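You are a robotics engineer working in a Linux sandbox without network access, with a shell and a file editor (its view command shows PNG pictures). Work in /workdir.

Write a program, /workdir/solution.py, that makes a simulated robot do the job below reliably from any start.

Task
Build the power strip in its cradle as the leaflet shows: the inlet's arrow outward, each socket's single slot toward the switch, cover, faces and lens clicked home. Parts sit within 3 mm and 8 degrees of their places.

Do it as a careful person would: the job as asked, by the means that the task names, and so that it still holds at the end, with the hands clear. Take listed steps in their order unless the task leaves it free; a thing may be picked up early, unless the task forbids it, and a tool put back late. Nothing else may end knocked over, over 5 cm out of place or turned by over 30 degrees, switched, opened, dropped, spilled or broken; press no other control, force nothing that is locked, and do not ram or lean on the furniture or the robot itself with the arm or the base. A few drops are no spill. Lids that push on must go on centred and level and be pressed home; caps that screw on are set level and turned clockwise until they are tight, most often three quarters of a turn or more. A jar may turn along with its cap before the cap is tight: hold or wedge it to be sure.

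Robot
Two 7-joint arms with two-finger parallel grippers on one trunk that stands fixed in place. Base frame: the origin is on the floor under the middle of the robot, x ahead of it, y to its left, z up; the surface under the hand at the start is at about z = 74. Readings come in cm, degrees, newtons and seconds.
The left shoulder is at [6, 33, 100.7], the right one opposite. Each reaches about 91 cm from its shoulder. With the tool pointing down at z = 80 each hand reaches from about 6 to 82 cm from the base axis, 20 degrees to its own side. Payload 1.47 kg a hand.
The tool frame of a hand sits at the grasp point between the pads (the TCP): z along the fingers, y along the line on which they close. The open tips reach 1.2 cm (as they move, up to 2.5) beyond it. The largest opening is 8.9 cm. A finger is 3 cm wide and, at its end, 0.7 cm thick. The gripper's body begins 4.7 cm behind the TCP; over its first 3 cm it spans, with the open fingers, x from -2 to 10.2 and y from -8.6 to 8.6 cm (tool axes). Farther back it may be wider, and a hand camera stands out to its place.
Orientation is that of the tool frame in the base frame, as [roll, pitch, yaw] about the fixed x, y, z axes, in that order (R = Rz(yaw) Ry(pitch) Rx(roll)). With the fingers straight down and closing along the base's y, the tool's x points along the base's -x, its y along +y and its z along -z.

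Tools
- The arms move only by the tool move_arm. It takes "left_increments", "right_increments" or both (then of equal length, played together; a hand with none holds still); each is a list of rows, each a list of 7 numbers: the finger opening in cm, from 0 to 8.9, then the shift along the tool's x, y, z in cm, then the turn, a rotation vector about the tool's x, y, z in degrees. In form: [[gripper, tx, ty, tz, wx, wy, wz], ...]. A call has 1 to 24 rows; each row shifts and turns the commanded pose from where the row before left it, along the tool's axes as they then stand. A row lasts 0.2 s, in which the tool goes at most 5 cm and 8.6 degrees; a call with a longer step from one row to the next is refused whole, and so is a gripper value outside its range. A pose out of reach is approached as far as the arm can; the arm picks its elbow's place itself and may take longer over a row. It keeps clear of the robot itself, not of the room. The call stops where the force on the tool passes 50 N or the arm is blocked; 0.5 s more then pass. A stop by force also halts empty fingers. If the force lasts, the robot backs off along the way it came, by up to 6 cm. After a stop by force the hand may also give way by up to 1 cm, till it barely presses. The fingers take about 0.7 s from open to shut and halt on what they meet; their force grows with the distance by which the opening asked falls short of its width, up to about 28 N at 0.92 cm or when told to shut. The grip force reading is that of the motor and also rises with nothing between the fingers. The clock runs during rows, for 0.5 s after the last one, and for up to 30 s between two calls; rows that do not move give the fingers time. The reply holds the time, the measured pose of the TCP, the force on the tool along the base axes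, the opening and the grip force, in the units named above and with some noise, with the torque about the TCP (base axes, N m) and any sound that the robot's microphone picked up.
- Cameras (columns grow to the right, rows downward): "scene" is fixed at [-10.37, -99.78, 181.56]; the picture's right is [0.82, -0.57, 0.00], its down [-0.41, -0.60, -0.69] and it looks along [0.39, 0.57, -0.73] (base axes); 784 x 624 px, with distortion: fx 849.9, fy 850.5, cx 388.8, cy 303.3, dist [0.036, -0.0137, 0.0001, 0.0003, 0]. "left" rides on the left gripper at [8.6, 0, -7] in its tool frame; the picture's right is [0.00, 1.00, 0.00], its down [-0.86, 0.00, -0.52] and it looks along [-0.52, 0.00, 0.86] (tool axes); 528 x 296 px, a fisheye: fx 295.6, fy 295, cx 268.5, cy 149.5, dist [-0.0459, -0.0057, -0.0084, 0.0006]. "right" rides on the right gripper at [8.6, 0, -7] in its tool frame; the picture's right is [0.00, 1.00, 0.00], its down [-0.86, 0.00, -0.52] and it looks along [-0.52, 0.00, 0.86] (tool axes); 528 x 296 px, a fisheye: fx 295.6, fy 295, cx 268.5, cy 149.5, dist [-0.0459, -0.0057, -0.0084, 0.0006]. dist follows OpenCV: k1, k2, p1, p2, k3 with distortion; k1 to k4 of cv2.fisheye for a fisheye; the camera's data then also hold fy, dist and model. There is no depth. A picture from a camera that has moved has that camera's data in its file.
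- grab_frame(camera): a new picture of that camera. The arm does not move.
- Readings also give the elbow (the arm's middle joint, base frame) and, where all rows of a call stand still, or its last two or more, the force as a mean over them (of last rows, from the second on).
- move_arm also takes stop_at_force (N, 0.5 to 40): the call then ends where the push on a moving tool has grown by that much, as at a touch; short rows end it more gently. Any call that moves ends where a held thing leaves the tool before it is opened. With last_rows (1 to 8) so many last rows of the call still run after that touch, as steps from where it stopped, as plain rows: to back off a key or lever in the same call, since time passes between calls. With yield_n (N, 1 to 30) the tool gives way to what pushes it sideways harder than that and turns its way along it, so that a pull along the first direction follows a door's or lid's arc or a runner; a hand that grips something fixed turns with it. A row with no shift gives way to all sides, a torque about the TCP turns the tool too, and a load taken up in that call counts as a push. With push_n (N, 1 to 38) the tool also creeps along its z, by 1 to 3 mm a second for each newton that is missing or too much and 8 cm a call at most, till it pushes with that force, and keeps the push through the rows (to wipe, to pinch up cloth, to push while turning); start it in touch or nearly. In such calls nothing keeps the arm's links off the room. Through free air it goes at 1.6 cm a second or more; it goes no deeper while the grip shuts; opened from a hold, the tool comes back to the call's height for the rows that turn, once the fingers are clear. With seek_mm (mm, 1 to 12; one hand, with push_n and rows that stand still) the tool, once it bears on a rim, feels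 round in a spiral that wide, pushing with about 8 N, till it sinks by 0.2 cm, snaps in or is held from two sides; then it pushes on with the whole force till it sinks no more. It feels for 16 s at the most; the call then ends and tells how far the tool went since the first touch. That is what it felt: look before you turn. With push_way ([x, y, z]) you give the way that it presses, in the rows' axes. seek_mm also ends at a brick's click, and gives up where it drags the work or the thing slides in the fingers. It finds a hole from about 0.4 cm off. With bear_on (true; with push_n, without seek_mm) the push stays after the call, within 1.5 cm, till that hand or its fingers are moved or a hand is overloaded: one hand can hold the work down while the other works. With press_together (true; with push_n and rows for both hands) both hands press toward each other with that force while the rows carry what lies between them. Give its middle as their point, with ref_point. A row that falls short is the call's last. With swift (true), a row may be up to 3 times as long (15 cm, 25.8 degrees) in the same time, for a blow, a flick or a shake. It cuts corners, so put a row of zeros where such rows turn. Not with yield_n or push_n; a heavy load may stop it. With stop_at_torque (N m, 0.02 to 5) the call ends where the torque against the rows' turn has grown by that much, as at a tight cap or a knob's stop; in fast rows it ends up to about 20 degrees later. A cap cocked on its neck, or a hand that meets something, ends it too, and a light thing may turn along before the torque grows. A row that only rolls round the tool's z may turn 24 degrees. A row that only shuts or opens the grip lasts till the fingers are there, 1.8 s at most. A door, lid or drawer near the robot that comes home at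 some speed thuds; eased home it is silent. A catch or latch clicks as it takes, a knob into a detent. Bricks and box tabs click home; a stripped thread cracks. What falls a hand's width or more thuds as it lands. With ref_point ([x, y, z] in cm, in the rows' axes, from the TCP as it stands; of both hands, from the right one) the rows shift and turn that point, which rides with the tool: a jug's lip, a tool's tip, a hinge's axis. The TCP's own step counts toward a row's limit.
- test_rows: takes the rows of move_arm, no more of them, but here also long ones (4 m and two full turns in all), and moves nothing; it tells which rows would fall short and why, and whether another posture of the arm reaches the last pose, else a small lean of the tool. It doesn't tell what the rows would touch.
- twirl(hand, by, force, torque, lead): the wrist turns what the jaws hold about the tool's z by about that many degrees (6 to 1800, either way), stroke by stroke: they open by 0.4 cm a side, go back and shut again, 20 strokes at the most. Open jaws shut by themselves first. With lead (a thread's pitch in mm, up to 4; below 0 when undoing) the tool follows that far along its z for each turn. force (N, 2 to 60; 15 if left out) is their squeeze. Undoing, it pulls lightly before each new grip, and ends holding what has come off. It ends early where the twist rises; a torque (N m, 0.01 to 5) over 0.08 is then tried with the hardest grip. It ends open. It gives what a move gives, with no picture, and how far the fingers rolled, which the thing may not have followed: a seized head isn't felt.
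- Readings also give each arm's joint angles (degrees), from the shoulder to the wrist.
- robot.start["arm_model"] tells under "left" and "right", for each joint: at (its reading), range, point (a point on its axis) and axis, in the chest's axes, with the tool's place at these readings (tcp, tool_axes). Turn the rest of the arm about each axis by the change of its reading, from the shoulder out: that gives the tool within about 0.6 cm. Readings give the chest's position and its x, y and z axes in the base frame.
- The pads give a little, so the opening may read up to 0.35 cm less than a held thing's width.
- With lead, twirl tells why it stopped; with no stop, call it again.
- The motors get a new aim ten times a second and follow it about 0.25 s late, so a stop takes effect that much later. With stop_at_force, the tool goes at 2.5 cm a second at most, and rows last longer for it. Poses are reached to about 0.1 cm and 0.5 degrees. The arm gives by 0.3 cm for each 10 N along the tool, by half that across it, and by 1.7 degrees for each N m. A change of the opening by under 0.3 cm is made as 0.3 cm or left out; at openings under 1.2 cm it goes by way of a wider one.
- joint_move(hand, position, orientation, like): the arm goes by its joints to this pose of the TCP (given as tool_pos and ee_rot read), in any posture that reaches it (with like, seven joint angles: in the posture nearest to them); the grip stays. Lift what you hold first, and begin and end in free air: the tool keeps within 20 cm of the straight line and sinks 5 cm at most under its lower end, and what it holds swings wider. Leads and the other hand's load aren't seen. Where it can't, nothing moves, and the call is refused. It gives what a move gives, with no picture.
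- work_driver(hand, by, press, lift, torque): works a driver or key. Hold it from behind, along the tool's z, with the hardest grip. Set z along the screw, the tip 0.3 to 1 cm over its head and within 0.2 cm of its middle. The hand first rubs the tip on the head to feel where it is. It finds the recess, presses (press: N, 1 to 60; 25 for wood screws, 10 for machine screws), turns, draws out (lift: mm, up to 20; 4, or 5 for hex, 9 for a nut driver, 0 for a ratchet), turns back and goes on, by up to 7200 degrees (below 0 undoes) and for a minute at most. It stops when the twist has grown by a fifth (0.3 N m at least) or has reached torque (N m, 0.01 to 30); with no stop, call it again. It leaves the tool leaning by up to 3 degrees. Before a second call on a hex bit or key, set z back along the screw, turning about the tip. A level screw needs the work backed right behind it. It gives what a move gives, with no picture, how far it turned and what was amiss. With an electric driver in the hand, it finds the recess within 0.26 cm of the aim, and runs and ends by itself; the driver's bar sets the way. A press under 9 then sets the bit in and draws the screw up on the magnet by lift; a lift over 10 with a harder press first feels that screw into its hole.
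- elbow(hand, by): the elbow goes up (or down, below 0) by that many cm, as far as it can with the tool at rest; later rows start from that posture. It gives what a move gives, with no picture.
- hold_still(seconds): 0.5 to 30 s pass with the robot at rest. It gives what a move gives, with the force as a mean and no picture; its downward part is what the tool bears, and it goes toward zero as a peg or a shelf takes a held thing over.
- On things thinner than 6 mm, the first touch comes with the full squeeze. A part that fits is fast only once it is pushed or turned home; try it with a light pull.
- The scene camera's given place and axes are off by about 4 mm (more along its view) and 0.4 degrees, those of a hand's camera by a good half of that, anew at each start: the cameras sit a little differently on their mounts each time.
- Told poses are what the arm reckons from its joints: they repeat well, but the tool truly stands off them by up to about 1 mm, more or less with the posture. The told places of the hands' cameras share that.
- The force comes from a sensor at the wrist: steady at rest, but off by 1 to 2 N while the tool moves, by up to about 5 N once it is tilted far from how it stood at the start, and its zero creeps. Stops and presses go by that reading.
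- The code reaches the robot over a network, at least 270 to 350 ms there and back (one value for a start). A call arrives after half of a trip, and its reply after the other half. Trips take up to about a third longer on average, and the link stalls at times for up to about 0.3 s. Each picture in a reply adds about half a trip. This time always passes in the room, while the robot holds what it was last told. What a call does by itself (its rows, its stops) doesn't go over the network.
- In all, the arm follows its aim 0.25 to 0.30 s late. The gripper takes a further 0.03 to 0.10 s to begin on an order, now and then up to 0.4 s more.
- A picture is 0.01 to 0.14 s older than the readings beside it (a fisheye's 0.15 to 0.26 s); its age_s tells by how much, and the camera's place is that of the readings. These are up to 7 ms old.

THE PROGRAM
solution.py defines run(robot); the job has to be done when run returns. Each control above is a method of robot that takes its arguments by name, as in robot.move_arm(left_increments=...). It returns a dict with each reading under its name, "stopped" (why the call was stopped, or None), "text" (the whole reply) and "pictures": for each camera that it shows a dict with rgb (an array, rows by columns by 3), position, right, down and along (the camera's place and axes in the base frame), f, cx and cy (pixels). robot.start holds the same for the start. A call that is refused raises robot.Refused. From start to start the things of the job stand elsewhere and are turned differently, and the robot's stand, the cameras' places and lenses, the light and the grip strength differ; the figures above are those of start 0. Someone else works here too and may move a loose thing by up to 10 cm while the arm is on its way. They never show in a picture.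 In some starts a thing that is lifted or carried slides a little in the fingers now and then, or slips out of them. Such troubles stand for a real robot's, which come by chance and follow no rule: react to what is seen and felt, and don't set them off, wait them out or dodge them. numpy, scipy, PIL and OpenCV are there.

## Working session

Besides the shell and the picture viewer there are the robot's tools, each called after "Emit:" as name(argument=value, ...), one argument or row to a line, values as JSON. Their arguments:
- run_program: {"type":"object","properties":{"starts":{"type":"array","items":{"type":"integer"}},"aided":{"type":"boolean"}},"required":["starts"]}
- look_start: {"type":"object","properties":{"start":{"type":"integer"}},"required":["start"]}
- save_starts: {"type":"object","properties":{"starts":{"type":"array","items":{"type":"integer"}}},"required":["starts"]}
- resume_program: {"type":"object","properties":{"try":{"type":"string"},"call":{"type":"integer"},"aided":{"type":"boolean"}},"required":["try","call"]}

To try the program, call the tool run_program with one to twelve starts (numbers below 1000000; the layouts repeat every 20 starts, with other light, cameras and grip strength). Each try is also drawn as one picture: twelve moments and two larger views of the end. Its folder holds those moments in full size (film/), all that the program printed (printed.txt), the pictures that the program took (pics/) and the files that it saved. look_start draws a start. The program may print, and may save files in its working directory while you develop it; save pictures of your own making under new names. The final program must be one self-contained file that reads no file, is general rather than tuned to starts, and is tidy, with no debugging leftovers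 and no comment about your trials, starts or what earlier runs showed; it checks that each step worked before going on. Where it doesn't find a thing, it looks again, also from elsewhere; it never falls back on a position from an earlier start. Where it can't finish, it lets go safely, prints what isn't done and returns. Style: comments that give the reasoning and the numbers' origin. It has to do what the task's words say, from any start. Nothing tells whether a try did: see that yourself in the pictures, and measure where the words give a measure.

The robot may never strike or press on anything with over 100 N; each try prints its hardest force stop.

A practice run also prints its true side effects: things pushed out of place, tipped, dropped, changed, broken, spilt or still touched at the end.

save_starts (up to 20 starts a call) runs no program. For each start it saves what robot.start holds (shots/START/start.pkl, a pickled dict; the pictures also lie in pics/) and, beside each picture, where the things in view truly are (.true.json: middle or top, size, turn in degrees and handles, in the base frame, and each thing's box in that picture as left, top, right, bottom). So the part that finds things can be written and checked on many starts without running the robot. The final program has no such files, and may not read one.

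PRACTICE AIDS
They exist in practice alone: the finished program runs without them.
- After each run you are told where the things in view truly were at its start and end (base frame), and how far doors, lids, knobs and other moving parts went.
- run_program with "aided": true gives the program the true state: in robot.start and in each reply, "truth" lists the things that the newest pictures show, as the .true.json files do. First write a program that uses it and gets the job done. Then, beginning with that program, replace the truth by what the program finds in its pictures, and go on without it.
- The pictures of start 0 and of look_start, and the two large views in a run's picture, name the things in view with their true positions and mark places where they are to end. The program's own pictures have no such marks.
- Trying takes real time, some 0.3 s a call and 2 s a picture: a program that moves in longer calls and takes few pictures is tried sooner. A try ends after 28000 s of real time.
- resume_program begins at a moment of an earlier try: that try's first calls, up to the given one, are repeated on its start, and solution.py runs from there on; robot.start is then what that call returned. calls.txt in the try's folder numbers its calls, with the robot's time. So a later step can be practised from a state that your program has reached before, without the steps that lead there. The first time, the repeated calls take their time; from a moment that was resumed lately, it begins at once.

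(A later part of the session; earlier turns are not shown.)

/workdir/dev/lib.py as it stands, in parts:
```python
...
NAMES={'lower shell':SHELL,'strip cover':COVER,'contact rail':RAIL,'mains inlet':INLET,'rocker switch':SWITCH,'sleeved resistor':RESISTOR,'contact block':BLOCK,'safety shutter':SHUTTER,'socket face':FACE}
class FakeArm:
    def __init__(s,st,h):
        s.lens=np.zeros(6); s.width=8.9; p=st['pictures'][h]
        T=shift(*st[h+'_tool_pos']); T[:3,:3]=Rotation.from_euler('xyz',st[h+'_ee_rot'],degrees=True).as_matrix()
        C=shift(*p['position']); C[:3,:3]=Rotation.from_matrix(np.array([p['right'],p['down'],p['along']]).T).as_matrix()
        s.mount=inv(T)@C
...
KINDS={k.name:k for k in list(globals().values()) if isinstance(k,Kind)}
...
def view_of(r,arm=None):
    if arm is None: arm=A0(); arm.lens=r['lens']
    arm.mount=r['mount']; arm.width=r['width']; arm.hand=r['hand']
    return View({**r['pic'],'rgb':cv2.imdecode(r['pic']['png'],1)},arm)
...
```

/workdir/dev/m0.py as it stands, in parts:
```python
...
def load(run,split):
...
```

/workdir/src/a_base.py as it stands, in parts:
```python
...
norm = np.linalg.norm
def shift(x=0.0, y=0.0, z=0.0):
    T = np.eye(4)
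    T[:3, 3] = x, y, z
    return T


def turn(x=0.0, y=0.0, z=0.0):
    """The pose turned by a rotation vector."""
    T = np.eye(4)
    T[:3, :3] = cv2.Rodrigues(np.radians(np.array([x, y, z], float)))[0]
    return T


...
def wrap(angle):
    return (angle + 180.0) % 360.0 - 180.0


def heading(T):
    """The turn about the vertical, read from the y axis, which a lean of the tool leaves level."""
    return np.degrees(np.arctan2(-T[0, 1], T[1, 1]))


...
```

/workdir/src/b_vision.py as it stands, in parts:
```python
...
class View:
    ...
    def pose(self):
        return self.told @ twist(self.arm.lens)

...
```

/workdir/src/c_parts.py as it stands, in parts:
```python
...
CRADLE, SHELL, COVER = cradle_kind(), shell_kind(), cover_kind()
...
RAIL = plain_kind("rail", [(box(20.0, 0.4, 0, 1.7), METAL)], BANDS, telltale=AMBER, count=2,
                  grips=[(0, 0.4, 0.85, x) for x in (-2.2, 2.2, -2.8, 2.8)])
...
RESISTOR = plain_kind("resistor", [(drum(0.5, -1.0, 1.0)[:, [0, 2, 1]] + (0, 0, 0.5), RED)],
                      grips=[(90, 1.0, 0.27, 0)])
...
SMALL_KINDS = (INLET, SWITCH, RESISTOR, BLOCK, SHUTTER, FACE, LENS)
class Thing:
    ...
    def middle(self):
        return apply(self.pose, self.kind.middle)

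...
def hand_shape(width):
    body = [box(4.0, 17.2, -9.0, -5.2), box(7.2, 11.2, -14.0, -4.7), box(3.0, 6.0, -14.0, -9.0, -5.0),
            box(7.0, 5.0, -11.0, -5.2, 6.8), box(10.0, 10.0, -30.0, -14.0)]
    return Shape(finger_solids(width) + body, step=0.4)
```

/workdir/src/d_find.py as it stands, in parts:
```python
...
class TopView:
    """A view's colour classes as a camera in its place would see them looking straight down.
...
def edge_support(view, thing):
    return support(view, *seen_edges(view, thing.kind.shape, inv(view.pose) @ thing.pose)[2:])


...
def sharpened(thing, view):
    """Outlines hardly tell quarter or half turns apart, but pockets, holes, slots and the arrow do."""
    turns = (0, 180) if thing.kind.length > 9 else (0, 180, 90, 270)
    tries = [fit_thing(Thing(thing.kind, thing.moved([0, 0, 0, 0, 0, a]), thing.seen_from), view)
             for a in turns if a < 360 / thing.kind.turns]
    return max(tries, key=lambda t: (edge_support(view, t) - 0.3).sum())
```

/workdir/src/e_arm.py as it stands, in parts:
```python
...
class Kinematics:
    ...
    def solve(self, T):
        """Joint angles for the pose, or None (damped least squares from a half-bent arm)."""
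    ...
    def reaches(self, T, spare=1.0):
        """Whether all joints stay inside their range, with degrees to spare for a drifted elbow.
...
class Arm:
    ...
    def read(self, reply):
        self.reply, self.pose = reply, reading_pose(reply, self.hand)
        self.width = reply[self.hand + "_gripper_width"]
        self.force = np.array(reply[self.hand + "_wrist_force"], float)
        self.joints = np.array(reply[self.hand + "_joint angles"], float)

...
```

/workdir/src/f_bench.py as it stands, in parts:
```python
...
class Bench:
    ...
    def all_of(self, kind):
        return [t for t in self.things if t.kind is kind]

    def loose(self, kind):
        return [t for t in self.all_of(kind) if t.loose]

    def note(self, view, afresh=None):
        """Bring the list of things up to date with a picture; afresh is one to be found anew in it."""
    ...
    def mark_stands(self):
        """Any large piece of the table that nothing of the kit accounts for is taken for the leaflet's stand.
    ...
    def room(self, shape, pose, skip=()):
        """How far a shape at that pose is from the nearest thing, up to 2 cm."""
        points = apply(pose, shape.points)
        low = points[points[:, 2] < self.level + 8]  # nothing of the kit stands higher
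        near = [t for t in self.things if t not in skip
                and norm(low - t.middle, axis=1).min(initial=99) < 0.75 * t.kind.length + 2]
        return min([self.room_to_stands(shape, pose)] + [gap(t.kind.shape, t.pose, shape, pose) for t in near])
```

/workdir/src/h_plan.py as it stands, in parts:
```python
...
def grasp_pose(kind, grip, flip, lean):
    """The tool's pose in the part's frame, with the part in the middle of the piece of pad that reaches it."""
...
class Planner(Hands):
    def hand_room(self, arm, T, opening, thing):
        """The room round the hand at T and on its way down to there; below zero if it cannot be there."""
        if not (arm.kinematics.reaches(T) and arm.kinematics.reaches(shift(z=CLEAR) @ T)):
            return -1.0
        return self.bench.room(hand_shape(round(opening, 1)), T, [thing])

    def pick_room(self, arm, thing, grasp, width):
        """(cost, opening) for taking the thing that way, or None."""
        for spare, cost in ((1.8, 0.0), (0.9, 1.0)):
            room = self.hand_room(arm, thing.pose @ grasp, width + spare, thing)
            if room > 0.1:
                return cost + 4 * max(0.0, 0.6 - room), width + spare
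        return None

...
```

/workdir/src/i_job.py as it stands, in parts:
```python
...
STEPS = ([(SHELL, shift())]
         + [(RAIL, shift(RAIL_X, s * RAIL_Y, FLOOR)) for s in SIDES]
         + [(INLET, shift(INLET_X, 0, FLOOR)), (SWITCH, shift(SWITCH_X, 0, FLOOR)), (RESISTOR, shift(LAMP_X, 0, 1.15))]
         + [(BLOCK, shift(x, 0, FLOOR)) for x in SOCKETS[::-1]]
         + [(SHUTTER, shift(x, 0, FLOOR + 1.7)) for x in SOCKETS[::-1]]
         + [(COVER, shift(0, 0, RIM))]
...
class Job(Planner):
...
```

Emit:
run_program(
  starts=[1,2,3],
)

```text
start 1: the program ran to its end; ended at 313 s after 101 calls; force stops 0; side effects: none; picture: runs/016_start1/film.png
truly, at the start (base frame, cm): lower shell middle [36.4, -7.9, 74.9], turned -85.0 degrees; contact rail middle [44.1, -31.0, 75.2], turned 2.0 degrees; contact rail middle [44.3, -34.8, 75.2], turned 2.0 degrees; mains inlet middle [28.9, 1.9, 75.5], turned 2.0 degrees; rocker switch middle [58.2, 24.8, 76.2], turned -121.0 degrees; sleeved resistor middle [29.4, 40.7, 74.5], turned 41.0 degrees; contact block middle [34.1, 22.4, 75.0], turned 169.0 degrees; safety shutter middle [29.2, 20.1, 74.6], turned -179.0 degrees; contact block middle [60.6, 36.6, 75.0], turned 26.0 degrees; safety shutter middle [37.6, 32.3, 74.6], turned -66.0 degrees; contact block middle [64.1, 29.8, 75.0], turned -28.0 degrees; safety shutter middle [38.9, 42.3, 74.6], turned 113.0 degrees; contact block middle [40.5, 20.6, 75.0], turned -63.0 degrees; safety shutter middle [46.8, 20.3, 74.6], turned -148.0 degrees; strip cover middle [57.1, -1.5, 75.5], turned 92.0 degrees; socket face middle [52.0, -40.3, 74.7], turned -113.0 degrees
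truly, at the end (base frame, cm): lower shell middle [46.8, -3.4, 75.7], turned -90.0 degrees; contact rail middle [44.1, -31.0, 75.2], turned 2.0 degrees; contact rail middle [44.3, -34.8, 75.2], turned 2.0 degrees; mains inlet middle [28.9, 1.9, 75.5], turned 2.0 degrees; rocker switch middle [58.2, 24.8, 76.2], turned -121.0 degrees; sleeved resistor middle [29.4, 40.7, 74.5], turned 41.0 degrees; contact block middle [34.1, 22.4, 75.0], turned 169.0 degrees; safety shutter middle [29.2, 20.1, 74.6], turned -179.0 degrees; contact block middle [60.6, 36.6, 75.0], turned 26.0 degrees; safety shutter middle [37.6, 32.3, 74.6], turned -66.0 degrees; contact block middle [64.1, 29.8, 75.0], turned -28.0 degrees; safety shutter middle [38.9, 42.3, 74.6], turned 113.0 degrees; contact block middle [40.5, 20.6, 75.0], turned -63.0 degrees; safety shutter middle [46.8, 20.3, 74.6], turned -148.0 degrees; strip cover middle [57.1, -1.5, 75.5], turned 92.0 degrees; socket face middle [52.0, -40.3, 74.7], turned -113.0 degrees
.05 -0.07  0.01 -0.02  0.2  -0.08] F [ 0.  -0.1 -1.3] w 5.6 J [ 63. 143. -59.]  
    .74 r 3  [46.87 -3.32 83.42] off [ 0.03  0.03  0.02 -0.    0.   -0.21] F [ 0.1 -0.4 -0.9] w 5.6 J [ 50. 118. -35.]  
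    .75 r 10 {'stop_at_force': 6.0} [46.76 -3.38 79.23] off [-0.08 -0.03 -0.02 -0.    0.   -0.21] F [ 0.3 -0.1 -1.2] w 5.6 J [ 46. 119. -32.]  
[76] load [-0.02  0.01 -0.   -0.02 -0.12  0.12  0.  ] 0.68 [-0.02  0.01 -0.   -0.02 -0.16  0.12  0.  ] 0.68 across -0.02
[76] strip [ 0.03 -0.    0.02] 0.97
    .77 r 10 {'stop_at_force': 6.0} [46.87 -3.3  77.47] off [ 0.01  0.03  1.02  0.38  0.08 -0.05] F [ 0.1 -0.2 -0.5] w 5.6 J [ 44. 119. -31.] stopped in row 9 (right hand): F 
[77] touch shell [0.01 0.03 0.22] [ 0.38  0.08 -0.05] [ 0.1 -0.2 -0.5]
    .78 r 1  [46.88 -3.29 77.47] off [ 0.02  0.04  0.   -0.02  0.38 -0.05] F [ 0.1 -0.1 -0.1] w 6.34 J [ 44. 118. -31.]  
    .79 r 2  [46.92 -3.36 81.43] off [ 0.06 -0.03 -0.04 -0.02  0.38 -0.05] F [ 0.2 -0.2 -0.2] w 6.34 J [ 48. 118. -35.]  
    .80 r 1  [46.92 -3.36 81.44] off [ 0.    0.    0.01 -0.02  0.38 -0.05] F [ 0.1  0.  -0.1] w 8.9 J [ 48. 118. -35.]  
[81] strip [-0.   -0.01 -0.03] 0.92
[81] after [-0.03  0.01  0.03  0.1   0.02  0.03] 0.05 0.75
[81] STATE step 1 time 174.7
TROUBLE no hand can get at the rail
    .83 r 1  [46.92 -3.36 81.44] off [ 0.    0.    0.01 -0.02  0.38 -0.05] F [0.  0.1 0.1] w 8.9 J [ 48. 118. -35.]  
    .84 r 5  [46.98 -3.4  91.39] off [ 0.06 -0.04 -0.04 -0.02  0.38 -0.15] F [ 0.2  0.1 -0.1] w 8.9 J [ 56. 113. -43.]  
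[86] STATE step 1 time 208.6
TROUBLE no hand can get at the rail
    .88 r 1  [46.97 -3.33 91.39] off [-0.01  0.07  0.   -0.02  0.38 -0.05] F [0.5 0.  0. ] w 8.9 J [ 56. 113. -43.]  
    .89 r 5  [ 47.06  -3.41 101.46] off [ 0.08 -0.01  0.07 -0.02  0.38 -0.15] F [ 0.3 -0.1  0.2] w 8.9 J [ 58. 102. -48.]  
[91] STATE step 1 time 243.0
TROUBLE no hand can get at the rail
    .93 r 1  [ 47.06  -3.38 101.43] off [ 0.    0.03 -0.03 -0.02  0.38 -0.05] F [ 0.2 -0.1  0.1] w 8.9 J [ 58. 102. -48.]  
    .94 r 5  [ 47.05  -3.39 111.46] off [-0.01  0.02  0.    0.08  0.38 -0.05] F [0.  0.1 0.4] w 8.9 J [ 60.  84. -47.]  
[96] STATE step 1 time 277.5
TROUBLE no hand can get at the rail
    .98 r 1  [ 47.06  -3.4  111.44] off [ 0.01 -0.01 -0.02 -0.02  0.38 -0.05] F [0.3 0.1 0.2] w 8.9 J [ 60.  84. -47.]  
    .99 r 5  [ 47.13  -3.41 121.41] off [ 0.08 -0.02 -0.05  0.08  0.38 -0.15] F [0.  0.2 0.1] w 8.9 J [ 57.  52. -43.]  
Not done: no hand can get at the rail
real time 4246 cpu 4011

start 2: the program ran to its end; ended at 295 s after 92 calls; force stops 0; side effects: none; picture: runs/016_start2/film.png
truly, at the start (base frame, cm): lower shell middle [39.1, -7.8, 74.9], turned -98.0 degrees; contact rail middle [58.1, -39.6, 75.2], turned 0.0 degrees; contact rail middle [58.1, -43.4, 75.2], turned 0.0 degrees; mains inlet middle [55.2, 16.8, 75.5], turned 118.0 degrees; rocker switch middle [31.2, -9.0, 76.2], turned 176.0 degrees; sleeved resistor middle [60.3, 26.5, 74.5], turned -128.0 degrees; contact block middle [44.7, 28.0, 75.0], turned 40.0 degrees; safety shutter middle [31.4, 5.0, 74.6], turned 110.0 degrees; contact block middle [65.9, 13.9, 75.0], turned 44.0 degrees; safety shutter middle [76.9, 14.9, 74.6], turned 32.0 degrees; contact block middle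 [40.7, 15.2, 75.0], turned 75.0 degrees; safety shutter middle [53.4, 25.0, 74.6], turned -41.0 degrees; contact block middle [46.6, 18.0, 75.0], turned 171.0 degrees; safety shutter middle [79.7, 22.9, 74.6], turned -152.0 degrees; strip cover middle [63.8, -10.9, 75.5], turned -96.0 degrees; socket face middle [33.8, -36.5, 74.7], turned 110.0 degrees
truly, at the end (base frame, cm): lower shell middle [51.8, -13.5, 75.7], turned -90.0 degrees; contact rail middle [58.1, -39.6, 75.2], turned 0.0 degrees; contact rail middle [58.1, -43.4, 75.2], turned 0.0 degrees; mains inlet middle [55.2, 16.8, 75.5], turned 118.0 degrees; rocker switch middle [31.2, -9.0, 76.2], turned 176.0 degrees; sleeved resistor middle [60.3, 26.5, 74.5], turned -128.0 degrees; contact block middle [44.7, 28.0, 75.0], turned 40.0 degrees; safety shutter middle [31.4, 5.0, 74.6], turned 110.0 degrees; contact block middle [65.9, 13.9, 75.0], turned 44.0 degrees; safety shutter middle [76.9, 14.9, 74.6], turned 32.0 degrees; contact block middle [40.7, 15.2, 75.0], turned 75.0 degrees; safety shutter middle [53.4, 25.0, 74.6], turned -41.0 degrees; contact block middle [46.6, 18.0, 75.0], turned 171.0 degrees; safety shutter middle [79.7, 22.9, 74.6], turned -152.0 degrees; strip cover middle [63.8, -10.9, 75.5], turned -96.0 degrees; socket face middle [33.8, -36.5, 74.7], turned 110.0 degrees
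F [-0.2  0.1 -0.8] w 5.6 J [ 59. 138. -41.]  
    .65 r 4  [ 51.84 -13.37  83.28] off [ 0.03  0.05 -0.11  0.    0.2   0.03] F [-0.5 -0.1 -1.1] w 5.6 J [ 49. 119. -50.]  
    .66 r 9 {'stop_at_force': 6.0} [ 51.76 -13.33  79.25] off [-0.05  0.09  0.01  0.1   0.2   0.03] F [-0.2  0.  -0.7] w 5.6 J [ 44. 120. -46.]  
[67] load [ 0.01 -0.01  0.    0.01  0.03  0.42  0.  ] 0.68 [ 0.01 -0.01  0.01  0.01  0.05  0.42 -0.  ] 0.68 across 0.01
[67] strip [ 0.01  0.   -0.11] 0.91
    .68 r 10 {'stop_at_force': 6.0} [ 51.86 -13.46  77.24] off [ 0.03 -0.03  0.8   0.13  0.21  0.12] F [-1.4 -0.3  0.7] w 5.6 J [ 42. 120. -45.] stopped in row 10 (right hand): F 
[68] touch shell [ 0.03 -0.03 -0.  ] [0.13 0.21 0.12] [-1.4 -0.3  0.7]
    .69 r 1  [ 51.86 -13.46  77.24] off [ 0.03 -0.03  0.    0.13  0.21  0.12] F [-0.4  0.   0. ] w 6.32 J [ 42. 120. -45.]  
    .70 r 2  [ 51.91 -13.52  81.27] off [ 0.08 -0.09  0.03  0.23  0.11  0.12] F [-0.3 -0.2 -0.3] w 6.32 J [ 46. 120. -49.]  
    .71 r 1  [ 51.9  -13.52  81.24] off [-0.01  0.   -0.03  0.13  0.21  0.12] F [-0.3 -0.2 -0.1] w 8.88 J [ 46. 120. -49.]  
[72] strip [ 0.01 -0.01 -0.1 ] 0.93
[72] after [ 0.03  0.03  0.01  0.05 -0.02  0.05] 0.06 0.77
[72] STATE step 1 time 155.9
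TROUBLE no hand can get at the rail
    .74 r 1  [ 51.9  -13.52  81.24] off [-0.01  0.   -0.03  0.13  0.21  0.12] F [-0.6  0.  -0.3] w 8.88 J [ 46. 120. -49.]  
    .75 r 5  [ 51.83 -13.53  91.27] off [-0.08 -0.01  0.    0.23  0.11  0.02] F [-0.4  0.1 -0.6] w 8.88 J [ 54. 115. -58.]  
[77] STATE step 1 time 189.9
TROUBLE no hand can get at the rail
    .79 r 1  [ 51.82 -13.52  91.24] off [-0.01  0.01 -0.03  0.13  0.21  0.12] F [-0.3 -0.1 -0.4] w 8.88 J [ 54. 115. -57.]  
    .80 r 5  [ 51.9  -13.5  101.31] off [0.07 0.03 0.04 0.23 0.11 0.02] F [-0.7  0.   0. ] w 8.88 J [ 55. 104. -63.]  
[82] STATE step 1 time 224.4
TROUBLE no hand can get at the rail
    .84 r 1  [ 51.9  -13.5  101.27] off [ 0.    0.   -0.04  0.13  0.21  0.12] F [-0.5  0.   0. ] w 8.88 J [ 55. 104. -63.]  
    .85 r 5  [ 51.97 -13.61 111.25] off [ 0.07 -0.11 -0.06  0.23  0.11  0.02] F [-0.2 -0.5 -0.2] w 8.88 J [ 54.  87. -62.]  
[87] STATE step 1 time 258.9
TROUBLE no hand can get at the rail
    .89 r 1  [ 51.95 -13.59 111.23] off [-0.02  0.02 -0.02  0.13  0.21  0.12] F [-0.3 -0.6 -0.1] w 8.88 J [ 54.  87. -62.]  
    .90 r 5  [ 52.01 -13.54 121.34] off [0.04 0.07 0.09 0.23 0.11 0.02] F [0.1 0.1 0.2] w 8.88 J [ 56.  56. -57.]  
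Not done: no hand can get at the rail
real time 2871 cpu 2660

start 3: the program ran to its end; ended at 175 s after 86 calls; force stops 0; side effects: none; picture: runs/016_start3/film.png
truly, at the start (base frame, cm): lower shell middle [26.0, -27.6, 74.9], turned -87.0 degrees; contact rail middle [43.1, -54.0, 75.2], turned -8.0 degrees; contact rail middle [42.6, -57.8, 75.2], turned -8.0 degrees; mains inlet middle [33.8, -3.4, 75.5], turned 162.0 degrees; rocker switch middle [24.5, 29.6, 76.2], turned 13.0 degrees; sleeved resistor middle [28.5, 2.5, 74.5], turned -120.0 degrees; contact block middle [46.6, 17.9, 75.0], turned 179.0 degrees; safety shutter middle [52.5, 8.7, 74.6], turned -156.0 degrees; contact block middle [68.3, 28.6, 75.0], turned 105.0 degrees; safety shutter middle [37.5, 21.6, 74.6], turned 12.0 degrees; contact block middle [28.7, 22.1, 75.0], turned 59.0 degrees; safety shutter middle [64.8, 16.3, 74.6], turned 15.0 degrees; contact block middle [52.7, 24.6, 75.0], turned 128.0 degrees; safety shutter middle [29.3, 10.5, 74.6], turned -177.0 degrees; strip cover middle [58.2, -6.5, 75.5], turned -89.0 degrees; socket face middle [31.9, -47.9, 74.7], turned 100.0 degrees
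truly, at the end (base frame, cm): lower shell middle [26.0, -27.6, 74.9], turned -87.0 degrees; contact rail middle [43.1, -54.0, 75.2], turned -8.0 degrees; contact rail middle [42.6, -57.8, 75.2], turned -8.0 degrees; mains inlet middle [33.8, -3.4, 75.5], turned 162.0 degrees; rocker switch middle [24.5, 29.6, 76.2], turned 13.0 degrees; sleeved resistor middle [28.5, 2.5, 74.5], turned -120.0 degrees; contact block middle [46.6, 17.9, 75.0], turned 179.0 degrees; safety shutter middle [52.5, 8.7, 74.6], turned -156.0 degrees; contact block middle [68.3, 28.6, 75.0], turned 105.0 degrees; safety shutter middle [37.5, 21.6, 74.6], turned 12.0 degrees; contact block middle [28.7, 22.1, 75.0], turned 59.0 degrees; safety shutter middle [64.8, 16.3, 74.6], turned 15.0 degrees; contact block middle [52.7, 24.6, 75.0], turned 128.0 degrees; safety shutter middle [29.3, 10.5, 74.6], turned -177.0 degrees; strip cover middle [58.2, -6.5, 75.5], turned -89.0 degrees; socket face middle [31.9, -47.9, 74.7], turned 100.0 degrees
74.94] -84.37 66.42 True
[66]   thing cover [58.32 -6.6  75.56] -89.04 60.39 True
[66]   thing contact block [28.91 22.11 75.03] 58.55 48.72 True
[66]   thing inlet [33.96 -3.36 75.51] 162.31 55.89 True
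[66]   thing switch [24.7  29.7  76.21] 11.39 48.59 True
[66]   thing shutter [65.1  16.27 74.64] 17.47 54.99 True
[66]   thing shutter [52.64  8.59 74.64] 24.07 52.64 True
[66]   thing shutter [37.61 21.63 74.64] 13.63 47.96 True
[66]   thing contact block [46.9  18.15 75.03] 0.69 52.22 True
[66]   thing contact block [52.94 24.8  75.03] 127.3 49.53 True
[66]   thing contact block [68.6  28.8  75.03] 105.1 47.5 True
[66]   thing rail rest [ 42.84 -55.89  74.55] 172.41 49.38 True
[66]   thing rail [ 43.1  -54.01  75.26] 171.92 49.38 True
[66]   thing rail [ 42.6  -57.75  75.26] 172.58 49.38 True
[66]   thing socket face [ 58.49 -33.26  74.75] 125.24 51.69 True
[66]   thing socket face [ 31.87 -47.9   74.75] 100.1 48.67 True
[66]   thing socket face [ 46.2  -47.54  74.75] 39.55 48.31 True
[66]   thing socket face [ 34.35 -30.44  74.75] 112.46 49.25 True
[66]   thing shutter [29.17 10.58 74.64] 165.15 71.72 True
[66]   thing lens [ 38.13 -36.7   74.73] 120.0 47.92 True
[66] STATE step 0 time 143.6
TROUBLE no hand can get at the shell
    .68 r 1  [ 41.54 -26.95  80.96] off [ 0.    0.02  0.01 -0.    0.   -0.1 ] F [0.8 0.5 0. ] w 8.87 J [107. 150.  74.]  
    .69 r 5  [ 41.54 -27.01  91.01] off [ 0.   -0.04  0.06  0.06 -0.08 -0.1 ] F [ 0.5  0.5 -0.2] w 8.87 J [126. 143.  83.]  
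[71] STATE step 0 time 155.8
TROUBLE no hand can get at the shell
    .73 r 1  [ 41.52 -26.99  90.98] off [-0.02  0.02 -0.03 -0.    0.   -0.1 ] F [0.5 0.4 0. ] w 8.87 J [126. 143.  83.]  
    .74 r 5  [ 41.46 -27.   100.93] off [-0.08  0.01 -0.08  0.06 -0.08 -0.1 ] F [ 0.5  0.8 -0.7] w 8.87 J [135. 131.  83.]  
[76] STATE step 0 time 161.7
TROUBLE no hand can get at the shell
    .78 r 1  [ 41.47 -26.99 100.98] off [ 0.01  0.01  0.05 -0.    0.   -0.1 ] F [0.5 0.6 0. ] w 8.87 J [135. 131.  83.]  
    .79 r 5  [ 41.43 -26.96 110.93] off [-0.03  0.04  0.    0.06 -0.08 -0.  ] F [ 0.2  0.5 -0.1] w 8.87 J [139. 115.  82.]  
[81] STATE step 0 time 167.5
TROUBLE no hand can get at the shell
    .83 r 1  [ 41.43 -26.99 110.9 ] off [ 0.   -0.03 -0.03 -0.    0.   -0.1 ] F [ 0.4  0.4 -0.1] w 8.87 J [139. 115.  82.]  
    .84 r 5  [ 41.45 -26.99 121.  ] off [ 0.02 -0.03  0.07  0.06 -0.08 -0.1 ] F [ 0.3  0.3 -0.5] w 8.87 J [139.  92.  78.]  
Not done: no hand can get at the shell
real time 157 cpu 22
```

```bash
cd /workdir && sed -n 1,110p runs/016_start3/printed.txt | cut -c1-175 | sed 's/off \[[^]]*\] F \[[^]]*\]//' | grep -v thing
```

```text
    .1 r 3  [ 43.87 -14.65 111.97]  w 8.87 J [ -48.  103. -143.]  
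    .2 l 5  [ 43.76  15.08 112.02]  w 8.87 J [ -12.  103. -152.]  
[3] swing left [-32.4 -29.5   0.1 119.2   0.1  90.4  -0.2] None
[4] swing right [-32.7 -29.5   0.3 119.2   0.1  90.4  -0.2] None
    .5 l 6  [ 36.34  26.81 111.56]  w 8.87 J [ 17. 147.  -2.]  
    .7 l 7  [ 63.3   27.07 111.77]  w 8.87 J [ 32. 109.   7.]  
    .9 l 9  [ 32.85  49.84 105.91]  w 8.87 J [  6. 131.  -4.]  
    .10 r 6  [ 36.44 -42.03 111.56]  w 8.87 J [ -4. 146. -23.]  
    .12 r 7  [ 63.31 -42.17 111.61]  w 8.87 J [  2. 108. -15.]  
    .14 r 9  [ 63.53  -9.98 111.42]  w 8.87 J [22. 96. 36.]  
    .16 r 7  [ 38.31  -9.97 111.48]  w 8.87 J [ 24. 134.  38.]  
[17] stand [[83.5, 7.0], [73.0, 7.0], [72.0, 6.5], [68.0, -27.5], [68.0, -34.5], [68.5, -35.5], [75.5, -35.5], [82.0, -35.0], [86.5, -34.5], [89.0, -30.0], [89.0, -11.5]] [-0.
    .18 r 8  [42.44 -7.25 83.6 ]  w 0.0 J [ 16. 132.   2.]  
    .19 r 12 {'stop_at_force': 6.0} [42.41 -7.25 78.01]  w 0.0 J [ 14. 134.   5.]  
    .20 r 18 {'stop_at_force': 3.0} [42.3  -7.17 77.22]  w 0.0 J [ 14. 134.   6.] stopped in row 11 (right hand): F 
[20] level right 0.01 [0.3 0.6 0.1]
    .21 r 2  [42.28 -7.21 80.21]  w 0.0 J [ 15. 134.   4.]  
    .22 r 1  [42.33 -7.22 82.26]  w 8.87 J [ 16. 133.   3.]  
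    .23 r 12  [ 32.97 -49.93 105.98]  w 8.87 J [-13. 130.   7.]  
[24] swing right [-31.3 -31.2  -0.7 130.3  -0.4  80.9   0.3] None
    .25 l 24  [40.48 13.54 88.09]  w 8.87 J [ 24. 140. -72.]  
    .26 l 7  [42.97  1.39 82.17]  w 8.87 J [ 29. 124. -82.]  
    .27 l 3 {'stop_at_force': 6.0} [42.69  1.38 81.14]  w 8.87 J [ 28. 124. -81.]  
    .29 l 1  [42.72  1.41 82.23]  w 8.87 J [ 29. 124. -82.]  
    .30 l 12  [41.78  1.15 82.26]  w 8.87 J [ 17. 125.   5.]  
    .31 l 4 {'stop_at_force': 6.0} [41.82  1.15 81.09]  w 8.87 J [ 17. 126.   5.]  
    .33 l 1  [41.76  1.19 82.22]  w 8.87 J [ 17. 126.   5.]  
    .34 l 12  [42.    0.24 82.28]  w 8.87 J [  6. 124.  93.]  
    .35 l 4 {'stop_at_force': 6.0} [42.01  0.15 81.1 ]  w 8.87 J [  6. 124.  93.]  
    .37 l 1  [41.94  0.26 82.3 ]  w 8.87 J [  6. 124.  93.]  
    .38 l 8  [ 41.89 -27.46  82.32]  w 8.87 J [14. 51. 65.]  
    .39 l 4 {'stop_at_force': 6.0} [ 41.59 -27.26  81.15]  w 8.87 J [14. 54. 66.]  
    .41 l 1  [ 41.57 -27.36  82.24]  w 8.87 J [14. 52. 66.]  
    .42 l 15  [ 42.63 -26.52  82.29]  w 8.87 J [ 31.  53. -49.]  
    .43 l 4 {'stop_at_force': 6.0} [ 42.64 -26.49  81.03]  w 8.87 J [ 30.  54. -49.]  
[44] calibrated left [ 0.16  0.29 -0.29 -0.15 -0.07  0.13 -0.47 -0.18 -0.1 ] 0.74 7 [ 41.9  -13.39  74.01] -90.07
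    .45 l 1  [ 42.56 -26.47  82.27]  w 8.87 J [ 31.  54. -49.]  
    .46 l 24  [ 34.05  40.47 102.95]  w 8.87 J [  8. 140. -14.]  
    .47 l 5  [ 32.91  50.05 105.94]  w 8.87 J [  4. 131.  -2.]  
    .48 r 16  [41.54  1.06 82.29]  w 8.87 J [ 48. 121. 108.]  
    .49 r 4 {'stop_at_force': 6.0} [41.45  1.   80.94]  w 8.87 J [ 46. 122. 109.]  
    .51 r 1  [41.46  0.95 82.29]  w 8.87 J [ 48. 122. 108.]  
    .52 r 12  [41.56  0.24 82.34]  w 8.87 J [ 65. 122.  28.]  
    .53 r 4 {'stop_at_force': 6.0} [41.53  0.22 80.96]  w 8.87 J [ 63. 122.  29.]  
    .55 r 1  [41.58  0.16 82.26]  w 8.87 J [ 65. 122.  28.]  
    .56 r 12  [42.34  0.27 82.26]  w 8.87 J [ 76. 118. -53.]  
    .57 r 4 {'stop_at_force': 6.0} [42.26  0.27 80.97]  w 8.87 J [ 74. 119. -53.]  
    .59 r 1  [42.27  0.21 82.29]  w 8.87 J [ 76. 119. -53.]  
    .60 r 12  [ 41.72 -27.94  82.23]  w 8.87 J [ 97. 147. -24.]  
    .61 r 4 {'stop_at_force': 6.0} [ 41.72 -27.94  81.03]  w 8.87 J [ 93. 147. -23.]  
    .63 r 1  [ 41.69 -27.94  82.2 ]  w 8.87 J [ 97. 147. -24.]  
    .64 r 15  [ 41.52 -26.94  82.26]  w 8.87 J [110. 150.  78.]  
    .65 r 4 {'stop_at_force': 6.0} [ 41.54 -26.97  80.95]  w 8.87 J [107. 150.  74.]  
[66] calibrated right [-0.17  0.02 -0.33 -0.29  0.18  0.02 -0.11  0.01  0.09] 0.72 9 [ 41.79 -13.38  74.01] -89.99
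solution.py:634: RuntimeWarning: Mean of empty slice.
  (body == TABLE).sum() / max((body > 0).sum(), 1), (there[(patch > 0) | ring] > 0).mean(),
numpy/_core/_methods.py:144: RuntimeWarning: invalid value encountered in scalar
  ret = ret.dtype.type(ret / rcount)
[66] stand [[83.0, 7.0], [74.0, 7.0], [71.5, 6.5], [67.5, -28.0], [67.5, -35.0], [82.0, -35.0], [86.5, -34.5], [89.0, -30.0], [89.0, -11.5]] [-0.99  0.12 70.28]
[66] STATE step 0 time 143.6
TROUBLE no hand can get at the shell
    .68 r 1  [ 41.54 -26.95  80.96]  w 8.87 J [107. 150.  74.]  
    .69 r 5  [ 41.54 -27.01  91.01]  w 8.87 J [126. 143.  83.]  
[71] STATE step 0 time 155.8
TROUBLE no hand can get at the shell
    .73 r 1  [ 41.52 -26.99  90.98]  w 8.87 J [126. 143.  83.]  
    .74 r 5  [ 41.46 -27.   100.93]  w 8.87 J [135. 131.  83.]  
[76] STATE step 0 time 161.7
TROUBLE no hand can get at the shell
    .78 r 1  [ 41.47 -26.99 100.98]  w 8.87 J [135. 131.  83.]  
    .79 r 5  [ 41.43 -26.96 110.93]  w 8.87 J [139. 115.  82.]  
[81] STATE step 0 time 167.5
TROUBLE no hand can get at the shell
    .83 r 1  [ 41.43 -26.99 110.9 ]  w 8.87 J [139. 115.  82.]  
    .84 r 5  [ 41.45 -26.99 121.  ]  w 8.87 J [139.  92.  78.]  
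Not done: no hand can get at the shell
real time 157 cpu 22
```

View /workdir/runs/016_start3/film.png

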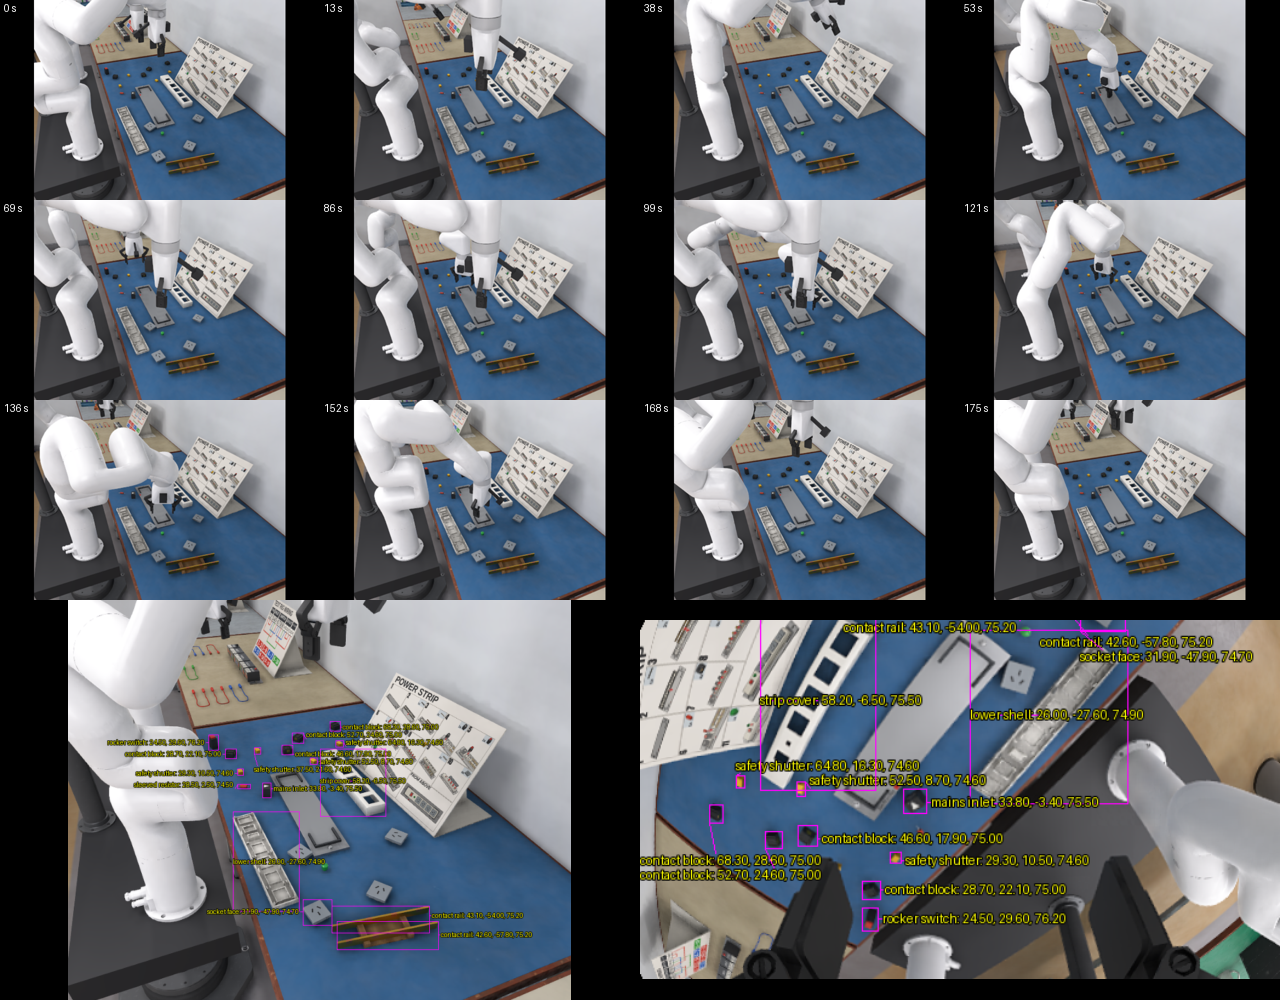

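```bash
cd /workdir && cat >> dev/lib.py <<'E'
class _U(pickle.Unpickler):
    def persistent_load(s,i):
        if i=='robot': return None
        if i[:4]=='cls:': return globals()[i[4:]]
        return KINDS[i[5:]]
def rundir(run): return glob.glob('/workdir/runs/%03d_*'%run if isinstance(run,int) else '/workdir/runs/%03d_start%d'%run)[0]
def state(run,k=0):
    fs=sorted(glob.glob(rundir(run)+'/state*.pkl')); j=Job.__new__(Job); j.__dict__.update(_U(open(fs[k],'rb')).load()); return j
def records(run):
    out=[]
    with open(rundir(run)+'/log.pkl','rb') as f:
        while True:
            try: out.append(pickle.load(f))
            except EOFError: return out
E
python3 - <<'E'
exec(open('/workdir/dev/lib.py').read())
j=state((16,3))
for t in j.bench.things: print(t.kind.name,t.middle,round(heading(t.pose),1),round(t.seen_from))
t=j.bench.loose(SHELL)[0]
for arm in j.arms:
  for flip in (0,180):
    g=grasp_pose(SHELL,SHELL.grips[0],flip,0); T=t.pose@g
    print(arm.hand,flip,arm.kinematics.solve(T),arm.kinematics.reaches(T),arm.kinematics.reaches(shift(z=7)@T),j.bench.room(hand_shape(7.4),T,[t]),j.hand_room(arm,j.strip@g,6.3,t))
print(j.arms[0].kinematics.limits)
j=state((16,1),1); t=j.bench.loose(RAIL)[0]
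for g in RAIL.grips:
  for flip in (0,180):
    G=grasp_pose(RAIL,g,flip,0); print(g,flip,j.pick_room(j.arms[0],t,G,.4),[j.hand_room(j.arms[0],j.strip@STEPS[1][1]@turn(z=a)@G,1.1,t) for a in (0,180)])
E
```

```text
cradle [ 41.79 -13.38  74.74] -90.0 62
shell [ 68.18 -10.29  74.94] -84.4 66
cover [58.32 -6.6  75.56] -89.0 60
contact block [28.91 22.11 75.03] 58.5 49
inlet [33.96 -3.36 75.51] 162.3 56
switch [24.7  29.7  76.21] 11.4 49
shutter [65.1  16.27 74.64] 17.5 55
shutter [52.64  8.59 74.64] 24.1 53
shutter [37.61 21.63 74.64] 13.6 48
contact block [46.9  18.15 75.03] 0.7 52
contact block [52.94 24.8  75.03] 127.3 50
contact block [68.6  28.8  75.03] 105.1 47
rail rest [ 42.84 -55.89  74.55] 172.4 49
rail [ 43.1  -54.01  75.26] 171.9 49
rail [ 42.6  -57.75  75.26] 172.6 49
socket face [ 58.49 -33.26  74.75] 125.2 52
socket face [ 31.87 -47.9   74.75] 100.1 49
socket face [ 46.2  -47.54  74.75] 39.5 48
socket face [ 34.35 -30.44  74.75] 112.5 49
shutter [29.17 10.58 74.64] 165.2 72
lens [ 38.13 -36.7   74.73] 120.0 48
right 0 [ 20.08  51.66   0.    74.01  -0.    54.34 -75.56] True True -5.3278694 0.35157627
right 180 [ 20.09  51.69   0.    73.96  -0.    54.37 104.45] True True -5.327923 0.35157627
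left 0 None False False -5.3278694 0.35157627
left 180 None False False -5.327923 0.35157627
[[-175.  175.]
 [-116.  118.]
 [-175.  175.]
 [  -3.  181.]
 [-175.  175.]
 [ -95.  178.]
 [-175.  175.]]
(0, 0.4, 0.85, -2.2) 0 None [np.float32(0.024979115), np.float32(-0.027999938)]
(0, 0.4, 0.85, -2.2) 180 (np.float32(1.8654795), 2.2) [np.float32(0.024979115), np.float32(-0.027999938)]
(0, 0.4, 0.85, 2.2) 0 None [np.float32(-0.027999938), np.float32(0.024979115)]
(0, 0.4, 0.85, 2.2) 180 (np.float32(1.8704152), 2.2) [np.float32(-0.027999938), np.float32(0.024979115)]
(0, 0.4, 0.85, -2.8) 0 None [np.float32(0.024979115), np.float32(0.024979115)]
(0, 0.4, 0.85, -2.8) 180 (np.float32(1.8704152), 2.2) [np.float32(0.024979115), np.float32(0.024979115)]
(0, 0.4, 0.85, 2.8) 0 None [np.float32(0.024979115), np.float32(0.024979115)]
(0, 0.4, 0.85, 2.8) 180 (np.float32(1.8704152), 2.2) [np.float32(0.024979115), np.float32(0.024979115)]
```

```bash
cd /workdir && cat > dev/s1.py <<'E'
# re-run the stock-taking on recorded survey views and compare with the truth
exec(open('/workdir/dev/lib.py').read())
import multiprocessing as mp
def truth(start):
    out={}
    for f in glob.glob('/workdir/shots/%d/pics/*.true.json'%(start%20)):
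        for t in json.load(open(f))['things']: out[t['name'],tuple(t['centre'])]=t
    return list(out.values())
def survey_views(run):
    R=records(run); first=[]; 
    for r in R:
        if r['tag']=='note': first.append(r)
        else: break
    second=[r for r in R if r['tag']=='note'][len(first):2*len(first)]
    return first,second
def one(run):
    first,second=survey_views(run); j=state(run); out=[]
    for recs,level,keep in ((first,74.0,[]),(second,j.bench.level,j.bench.all_of(CRADLE))):
        t0=time.process_time(); b=Bench(level); b.things+=keep
        for r in recs: b.note(view_of(r))
        b.mark_stands(); tr=truth(run[1]); msg=[]
        for k in (CRADLE,SHELL,COVER,RAIL)+SMALL_KINDS:
            if len(b.all_of(k))!=k.count: msg.append('%s x%d %s'%(k.name,len(b.all_of(k)),[t.middle[:2].round() for t in b.all_of(k)]))
        for t in tr:
            k=NAMES.get(t['name'])
            if k:
                m=min(b.all_of(k),key=lambda u:norm(u.middle-t['centre']),default=None)
                if m is None or norm((m.middle-t['centre'])[:2])>1.0: msg.append('miss %s %s'%(k.name,t['centre'][:2]))
                elif abs(wrap((heading(m.pose)-t['yaw'])*k.turns))/k.turns>8: msg.append('yaw %s %.0f'%(k.name,wrap(heading(m.pose)-t['yaw'])))
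        out.append('%s %.0fs stands %d: %s'%(run,time.process_time()-t0,len(b.stands),msg))
    return '\n'.join(out)
def all_runs(first=15):
    return [(int(d[-len(d.split('/')[-1]):][:3]),int(d.split('start')[1])) for d in sorted(glob.glob('/workdir/runs/*')) if int(d.split('/')[-1][:3])>=first and glob.glob(d+'/state*')]
if __name__=='__main__':
    def dbg(*a): pass
    cv2.setNumThreads(1)
    with mp.Pool(2) as p:
        for s in p.imap(one,all_runs(int(sys.argv[1]))): print(s,flush=True)
E
cat > /tmp/q.py <<'E'
__name__='x'
exec(open('/workdir/dev/s1.py').read())
_bm=TopView.best_match
def bm(self,kind,*a,**k):
    m=_bm(self,kind,*a,**k)
    if m.share>0.4 and m.free>0.4 and (kind.length>9 or kind is RESISTOR) and m.in_view>.85:
        t=sharpened(m.thing,self.view); print('   ',kind.name,m.thing.middle[:2].round(1),np.array(m[:-1]),'sup %.2f n %d'%(edge_support(self.view,t).mean(),len(edge_support(self.view,t))),round(m.thing.seen_from))
    return m
TopView.best_match=bm
def dbg(*a):
    if a[0]=='gone': print('   ',*a)
for run in [(15,0),(16,3),(16,1),(16,2)]:
    first,second=survey_views(run); b=Bench(74.); print(run)
    for r in second: print('  view',r['hand'],np.round(r['pic']['position'])); b.note(view_of(r))
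E
python3 /tmp/q.py 2>&1 | cut -c1-150
```

```text
/workdir/src/d_find.py:121: RuntimeWarning: Mean of empty slice.
  (body == TABLE).sum() / max((body > 0).sum(), 1), (there[(patch > 0) | ring] > 0).mean(),
numpy/_core/_methods.py:144: RuntimeWarning: invalid va
  ret = ret.dtype.type(ret / rcount)
(15, 0)
  view left [ 40.  27. 122.]
    cradle [ 56.7 -13.3] [343.62   0.94   0.01   1.     1.  ] sup 0.74 n 842 64
    shell [ 55.4 -10.5] [152.79   0.78   0.     1.     0.52] sup 0.23 n 1351 62
    shell [ 67.7 -10.1] [93.3   0.46  0.04  0.86  0.73] sup 0.40 n 1037 66
    shell [ 68.1 -10.2] [92.68  0.46  0.03  0.85  0.92] sup 0.41 n 998 66
  view left [ 67.  27. 122.]
    shell [85.6 -6.8] [175.66   0.89   0.     1.     0.51] sup 0.40 n 1352 61
    cover [ 67.7 -13.3] [98.41  0.48  0.14  1.    0.87] sup 0.66 n 519 61
    shell [ 67.7 -10.4] [77.91  0.41  0.02  1.    0.77] sup 0.33 n 1256 60
    cover [67.7 -8. ] [150.45   0.74   0.03   1.     0.95] sup 0.91 n 519 58
    rail [84.9 46.2] [12.26  0.51  0.    0.99  0.47] sup 0.52 n 270 54
    rail [85.  46.2] [12.08  0.5   0.    0.99  0.47] sup 0.52 n 261 54
    resistor [68.1 30. ] [1.2  0.53 0.   1.   1.  ] sup 0.92 n 56 48
  view right [ 40. -42. 122.]
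    shell [ 40.4 -25.6] [175.51   0.96   0.     1.     0.91] sup 0.62 n 1176 50
    rail [ 58.  -53.9] [7.29 0.43 0.01 0.9  0.72] sup 0.53 n 219 52
    rails on their rest [ 58.3 -52. ] [63.33  0.86  0.    0.9   0.99] sup 0.76 n 464 51
    rail [ 58.4 -54. ] [7.61 0.44 0.   0.88 0.72] sup 0.54 n 219 52
    rails on their rest [ 58.1 -51.9] [62.7   0.85  0.01  0.91  1.  ] sup 0.76 n 464 51
  view right [ 67. -42. 122.]
    rail [ 57.7 -54. ] [9.84 0.52 0.   1.   0.77] sup 0.65 n 269 49
    rails on their rest [ 58.  -51.9] [63.85  0.85  0.01  1.    0.98] sup 0.74 n 527 48
  view right [ 67. -10. 122.]
  view right [ 42. -10. 122.]
(16, 3)
  view left [ 40.  27. 122.]
    cradle [ 42.  -13.5] [341.4    0.96   0.01   1.     0.94] sup 0.76 n 711 62
    shell [ 43.7 -11.8] [149.28   0.82   0.     1.     0.46] sup 0.17 n 1351 62
    cradle [ 72.3 -24.4] [297.39   0.81   0.03   0.87   0.42] sup 0.35 n 570 76
    cradle [ 72.  -23.4] [296.85   0.81   0.03   0.87   0.48] sup 0.34 n 628 76
    shell [ 68.4 -13.8] [181.34   0.9    0.     0.97   0.52] sup 0.43 n 1265 69
    cover [ 68.9 -19.2] [111.61   0.44   0.     0.96   0.54] sup 0.44 n 581 72
    shell [ 68.2 -10.3] [180.97   0.9    0.     0.94   0.62] sup 0.42 n 1163 66
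    cover [ 68.9 -19.2] [111.4    0.44   0.     0.96   0.54] sup 0.44 n 581 72
    shell [ 68.6 -16.1] [181.78   0.9    0.     0.98   0.49] sup 0.43 n 1232 70
    cover [58.3 -6.6] [179.59   0.76   0.04   1.     0.99] sup 0.86 n 636 60
    cradle [ 71.  -20.6] [298.37   0.81   0.02   0.86   0.64] sup 0.40 n 638 74
    shell [ 68.1 -10.3] [181.55   0.9    0.     0.95   0.6 ] sup 0.41 n 1165 66
    cover [ 58.6 -11.9] [116.86   0.5    0.16   1.     0.89] sup 0.63 n 636 63
    shell [ 68.2 -10.2] [181.04   0.9    0.     0.94   0.62] sup 0.43 n 1171 66
    cover [58.2 -6.8] [177.06   0.76   0.03   1.     0.98] sup 0.86 n 636 60
    shell [58.8 -6.9] [100.26   0.5    0.06   1.     0.92] sup 0.39 n 1351 61
    cover [58.3 -6.7] [181.8    0.76   0.04   1.     1.  ] sup 0.86 n 636 60
  view left [ 67.  27. 122.]
  view right [ 40. -42. 122.]
    rail [ 42.7 -58. ] [11.53  0.55  0.01  1.    0.75] sup 0.65 n 275 50
    rails on their rest [ 43.1 -56. ] [64.15  0.83  0.01  1.    0.98] sup 0.73 n 521 49
  view right [ 67. -42. 122.]
  view right [ 67. -10. 122.]
  view right [ 42. -10. 122.]
(16, 1)
  view left [ 40.  27. 122.]
    cradle [46.9 -3.3] [345.23   0.98   0.     1.     0.98] sup 0.81 n 838 57
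    shell [57.3 -1.6] [83.48  0.43  0.08  1.    0.92] sup 0.36 n 1347 58
    cover [57.3 -1.6] [195.25   0.86   0.01   1.     1.  ] sup 0.87 n 636 57
    shell [36.4 -8. ] [167.46   0.89   0.01   0.93   1.  ] sup 0.72 n 1299 59
    rail [ 44.4 -31.4] [37.33  0.72  0.02  1.    0.45] sup 0.70 n 255 75
    resistor [60.2 25. ] [1.42 0.54 0.   1.   0.61] sup 0.54 n 62 52
  view left [ 67.  27. 122.]
  view right [ 40. -42. 122.]
    rail [ 44.2 -30.9] [8.16 0.47 0.   1.   0.76] sup 0.46 n 269 49
    rails on their rest [ 44.4 -32.9] [61.43  0.84  0.    1.    1.  ] sup 0.68 n 513 48
  view right [ 67. -42. 122.]
  view right [ 68. -10. 122.]
  view right [ 42. -10. 122.]
(16, 2)
  view left [ 40.  27. 122.]
    cradle [ 51.8 -13.4] [340.5    0.95   0.01   1.     1.  ] sup 0.78 n 842 64
    shell [ 51.7 -10.6] [150.01   0.76   0.01   1.     0.42] sup 0.14 n 1346 62
    shell [ 63.9 -11.2] [104.73   0.51   0.05   0.99   0.63] sup 0.39 n 1289 65
    cover [ 63.8 -11.1] [198.93   0.78   0.02   0.97   1.  ] sup 0.88 n 592 65
    shell [39.2 -7.9] [176.45   0.94   0.     1.     1.  ] sup 0.70 n 1355 59
  view left [ 67.  27. 122.]
  view right [ 40. -42. 122.]
    rails on their rest [ 58.2 -41.6] [60.61  0.86  0.    0.9   0.98] sup 0.81 n 418 50
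    rails on their rest [ 58.3 -41.5] [58.86  0.86  0.    0.9   0.98] sup 0.81 n 418 50
  view right [ 67. -42. 122.]
    rails on their rest [ 58.2 -41.4] [54.22  0.8   0.    1.    0.99] sup 0.89 n 492 48
  view right [ 67. -10. 122.]
    resistor [60.3 26.6] [1.35 0.45 0.   1.   0.97] sup 0.81 n 62 60
  view right [ 42. -10. 122.]
```

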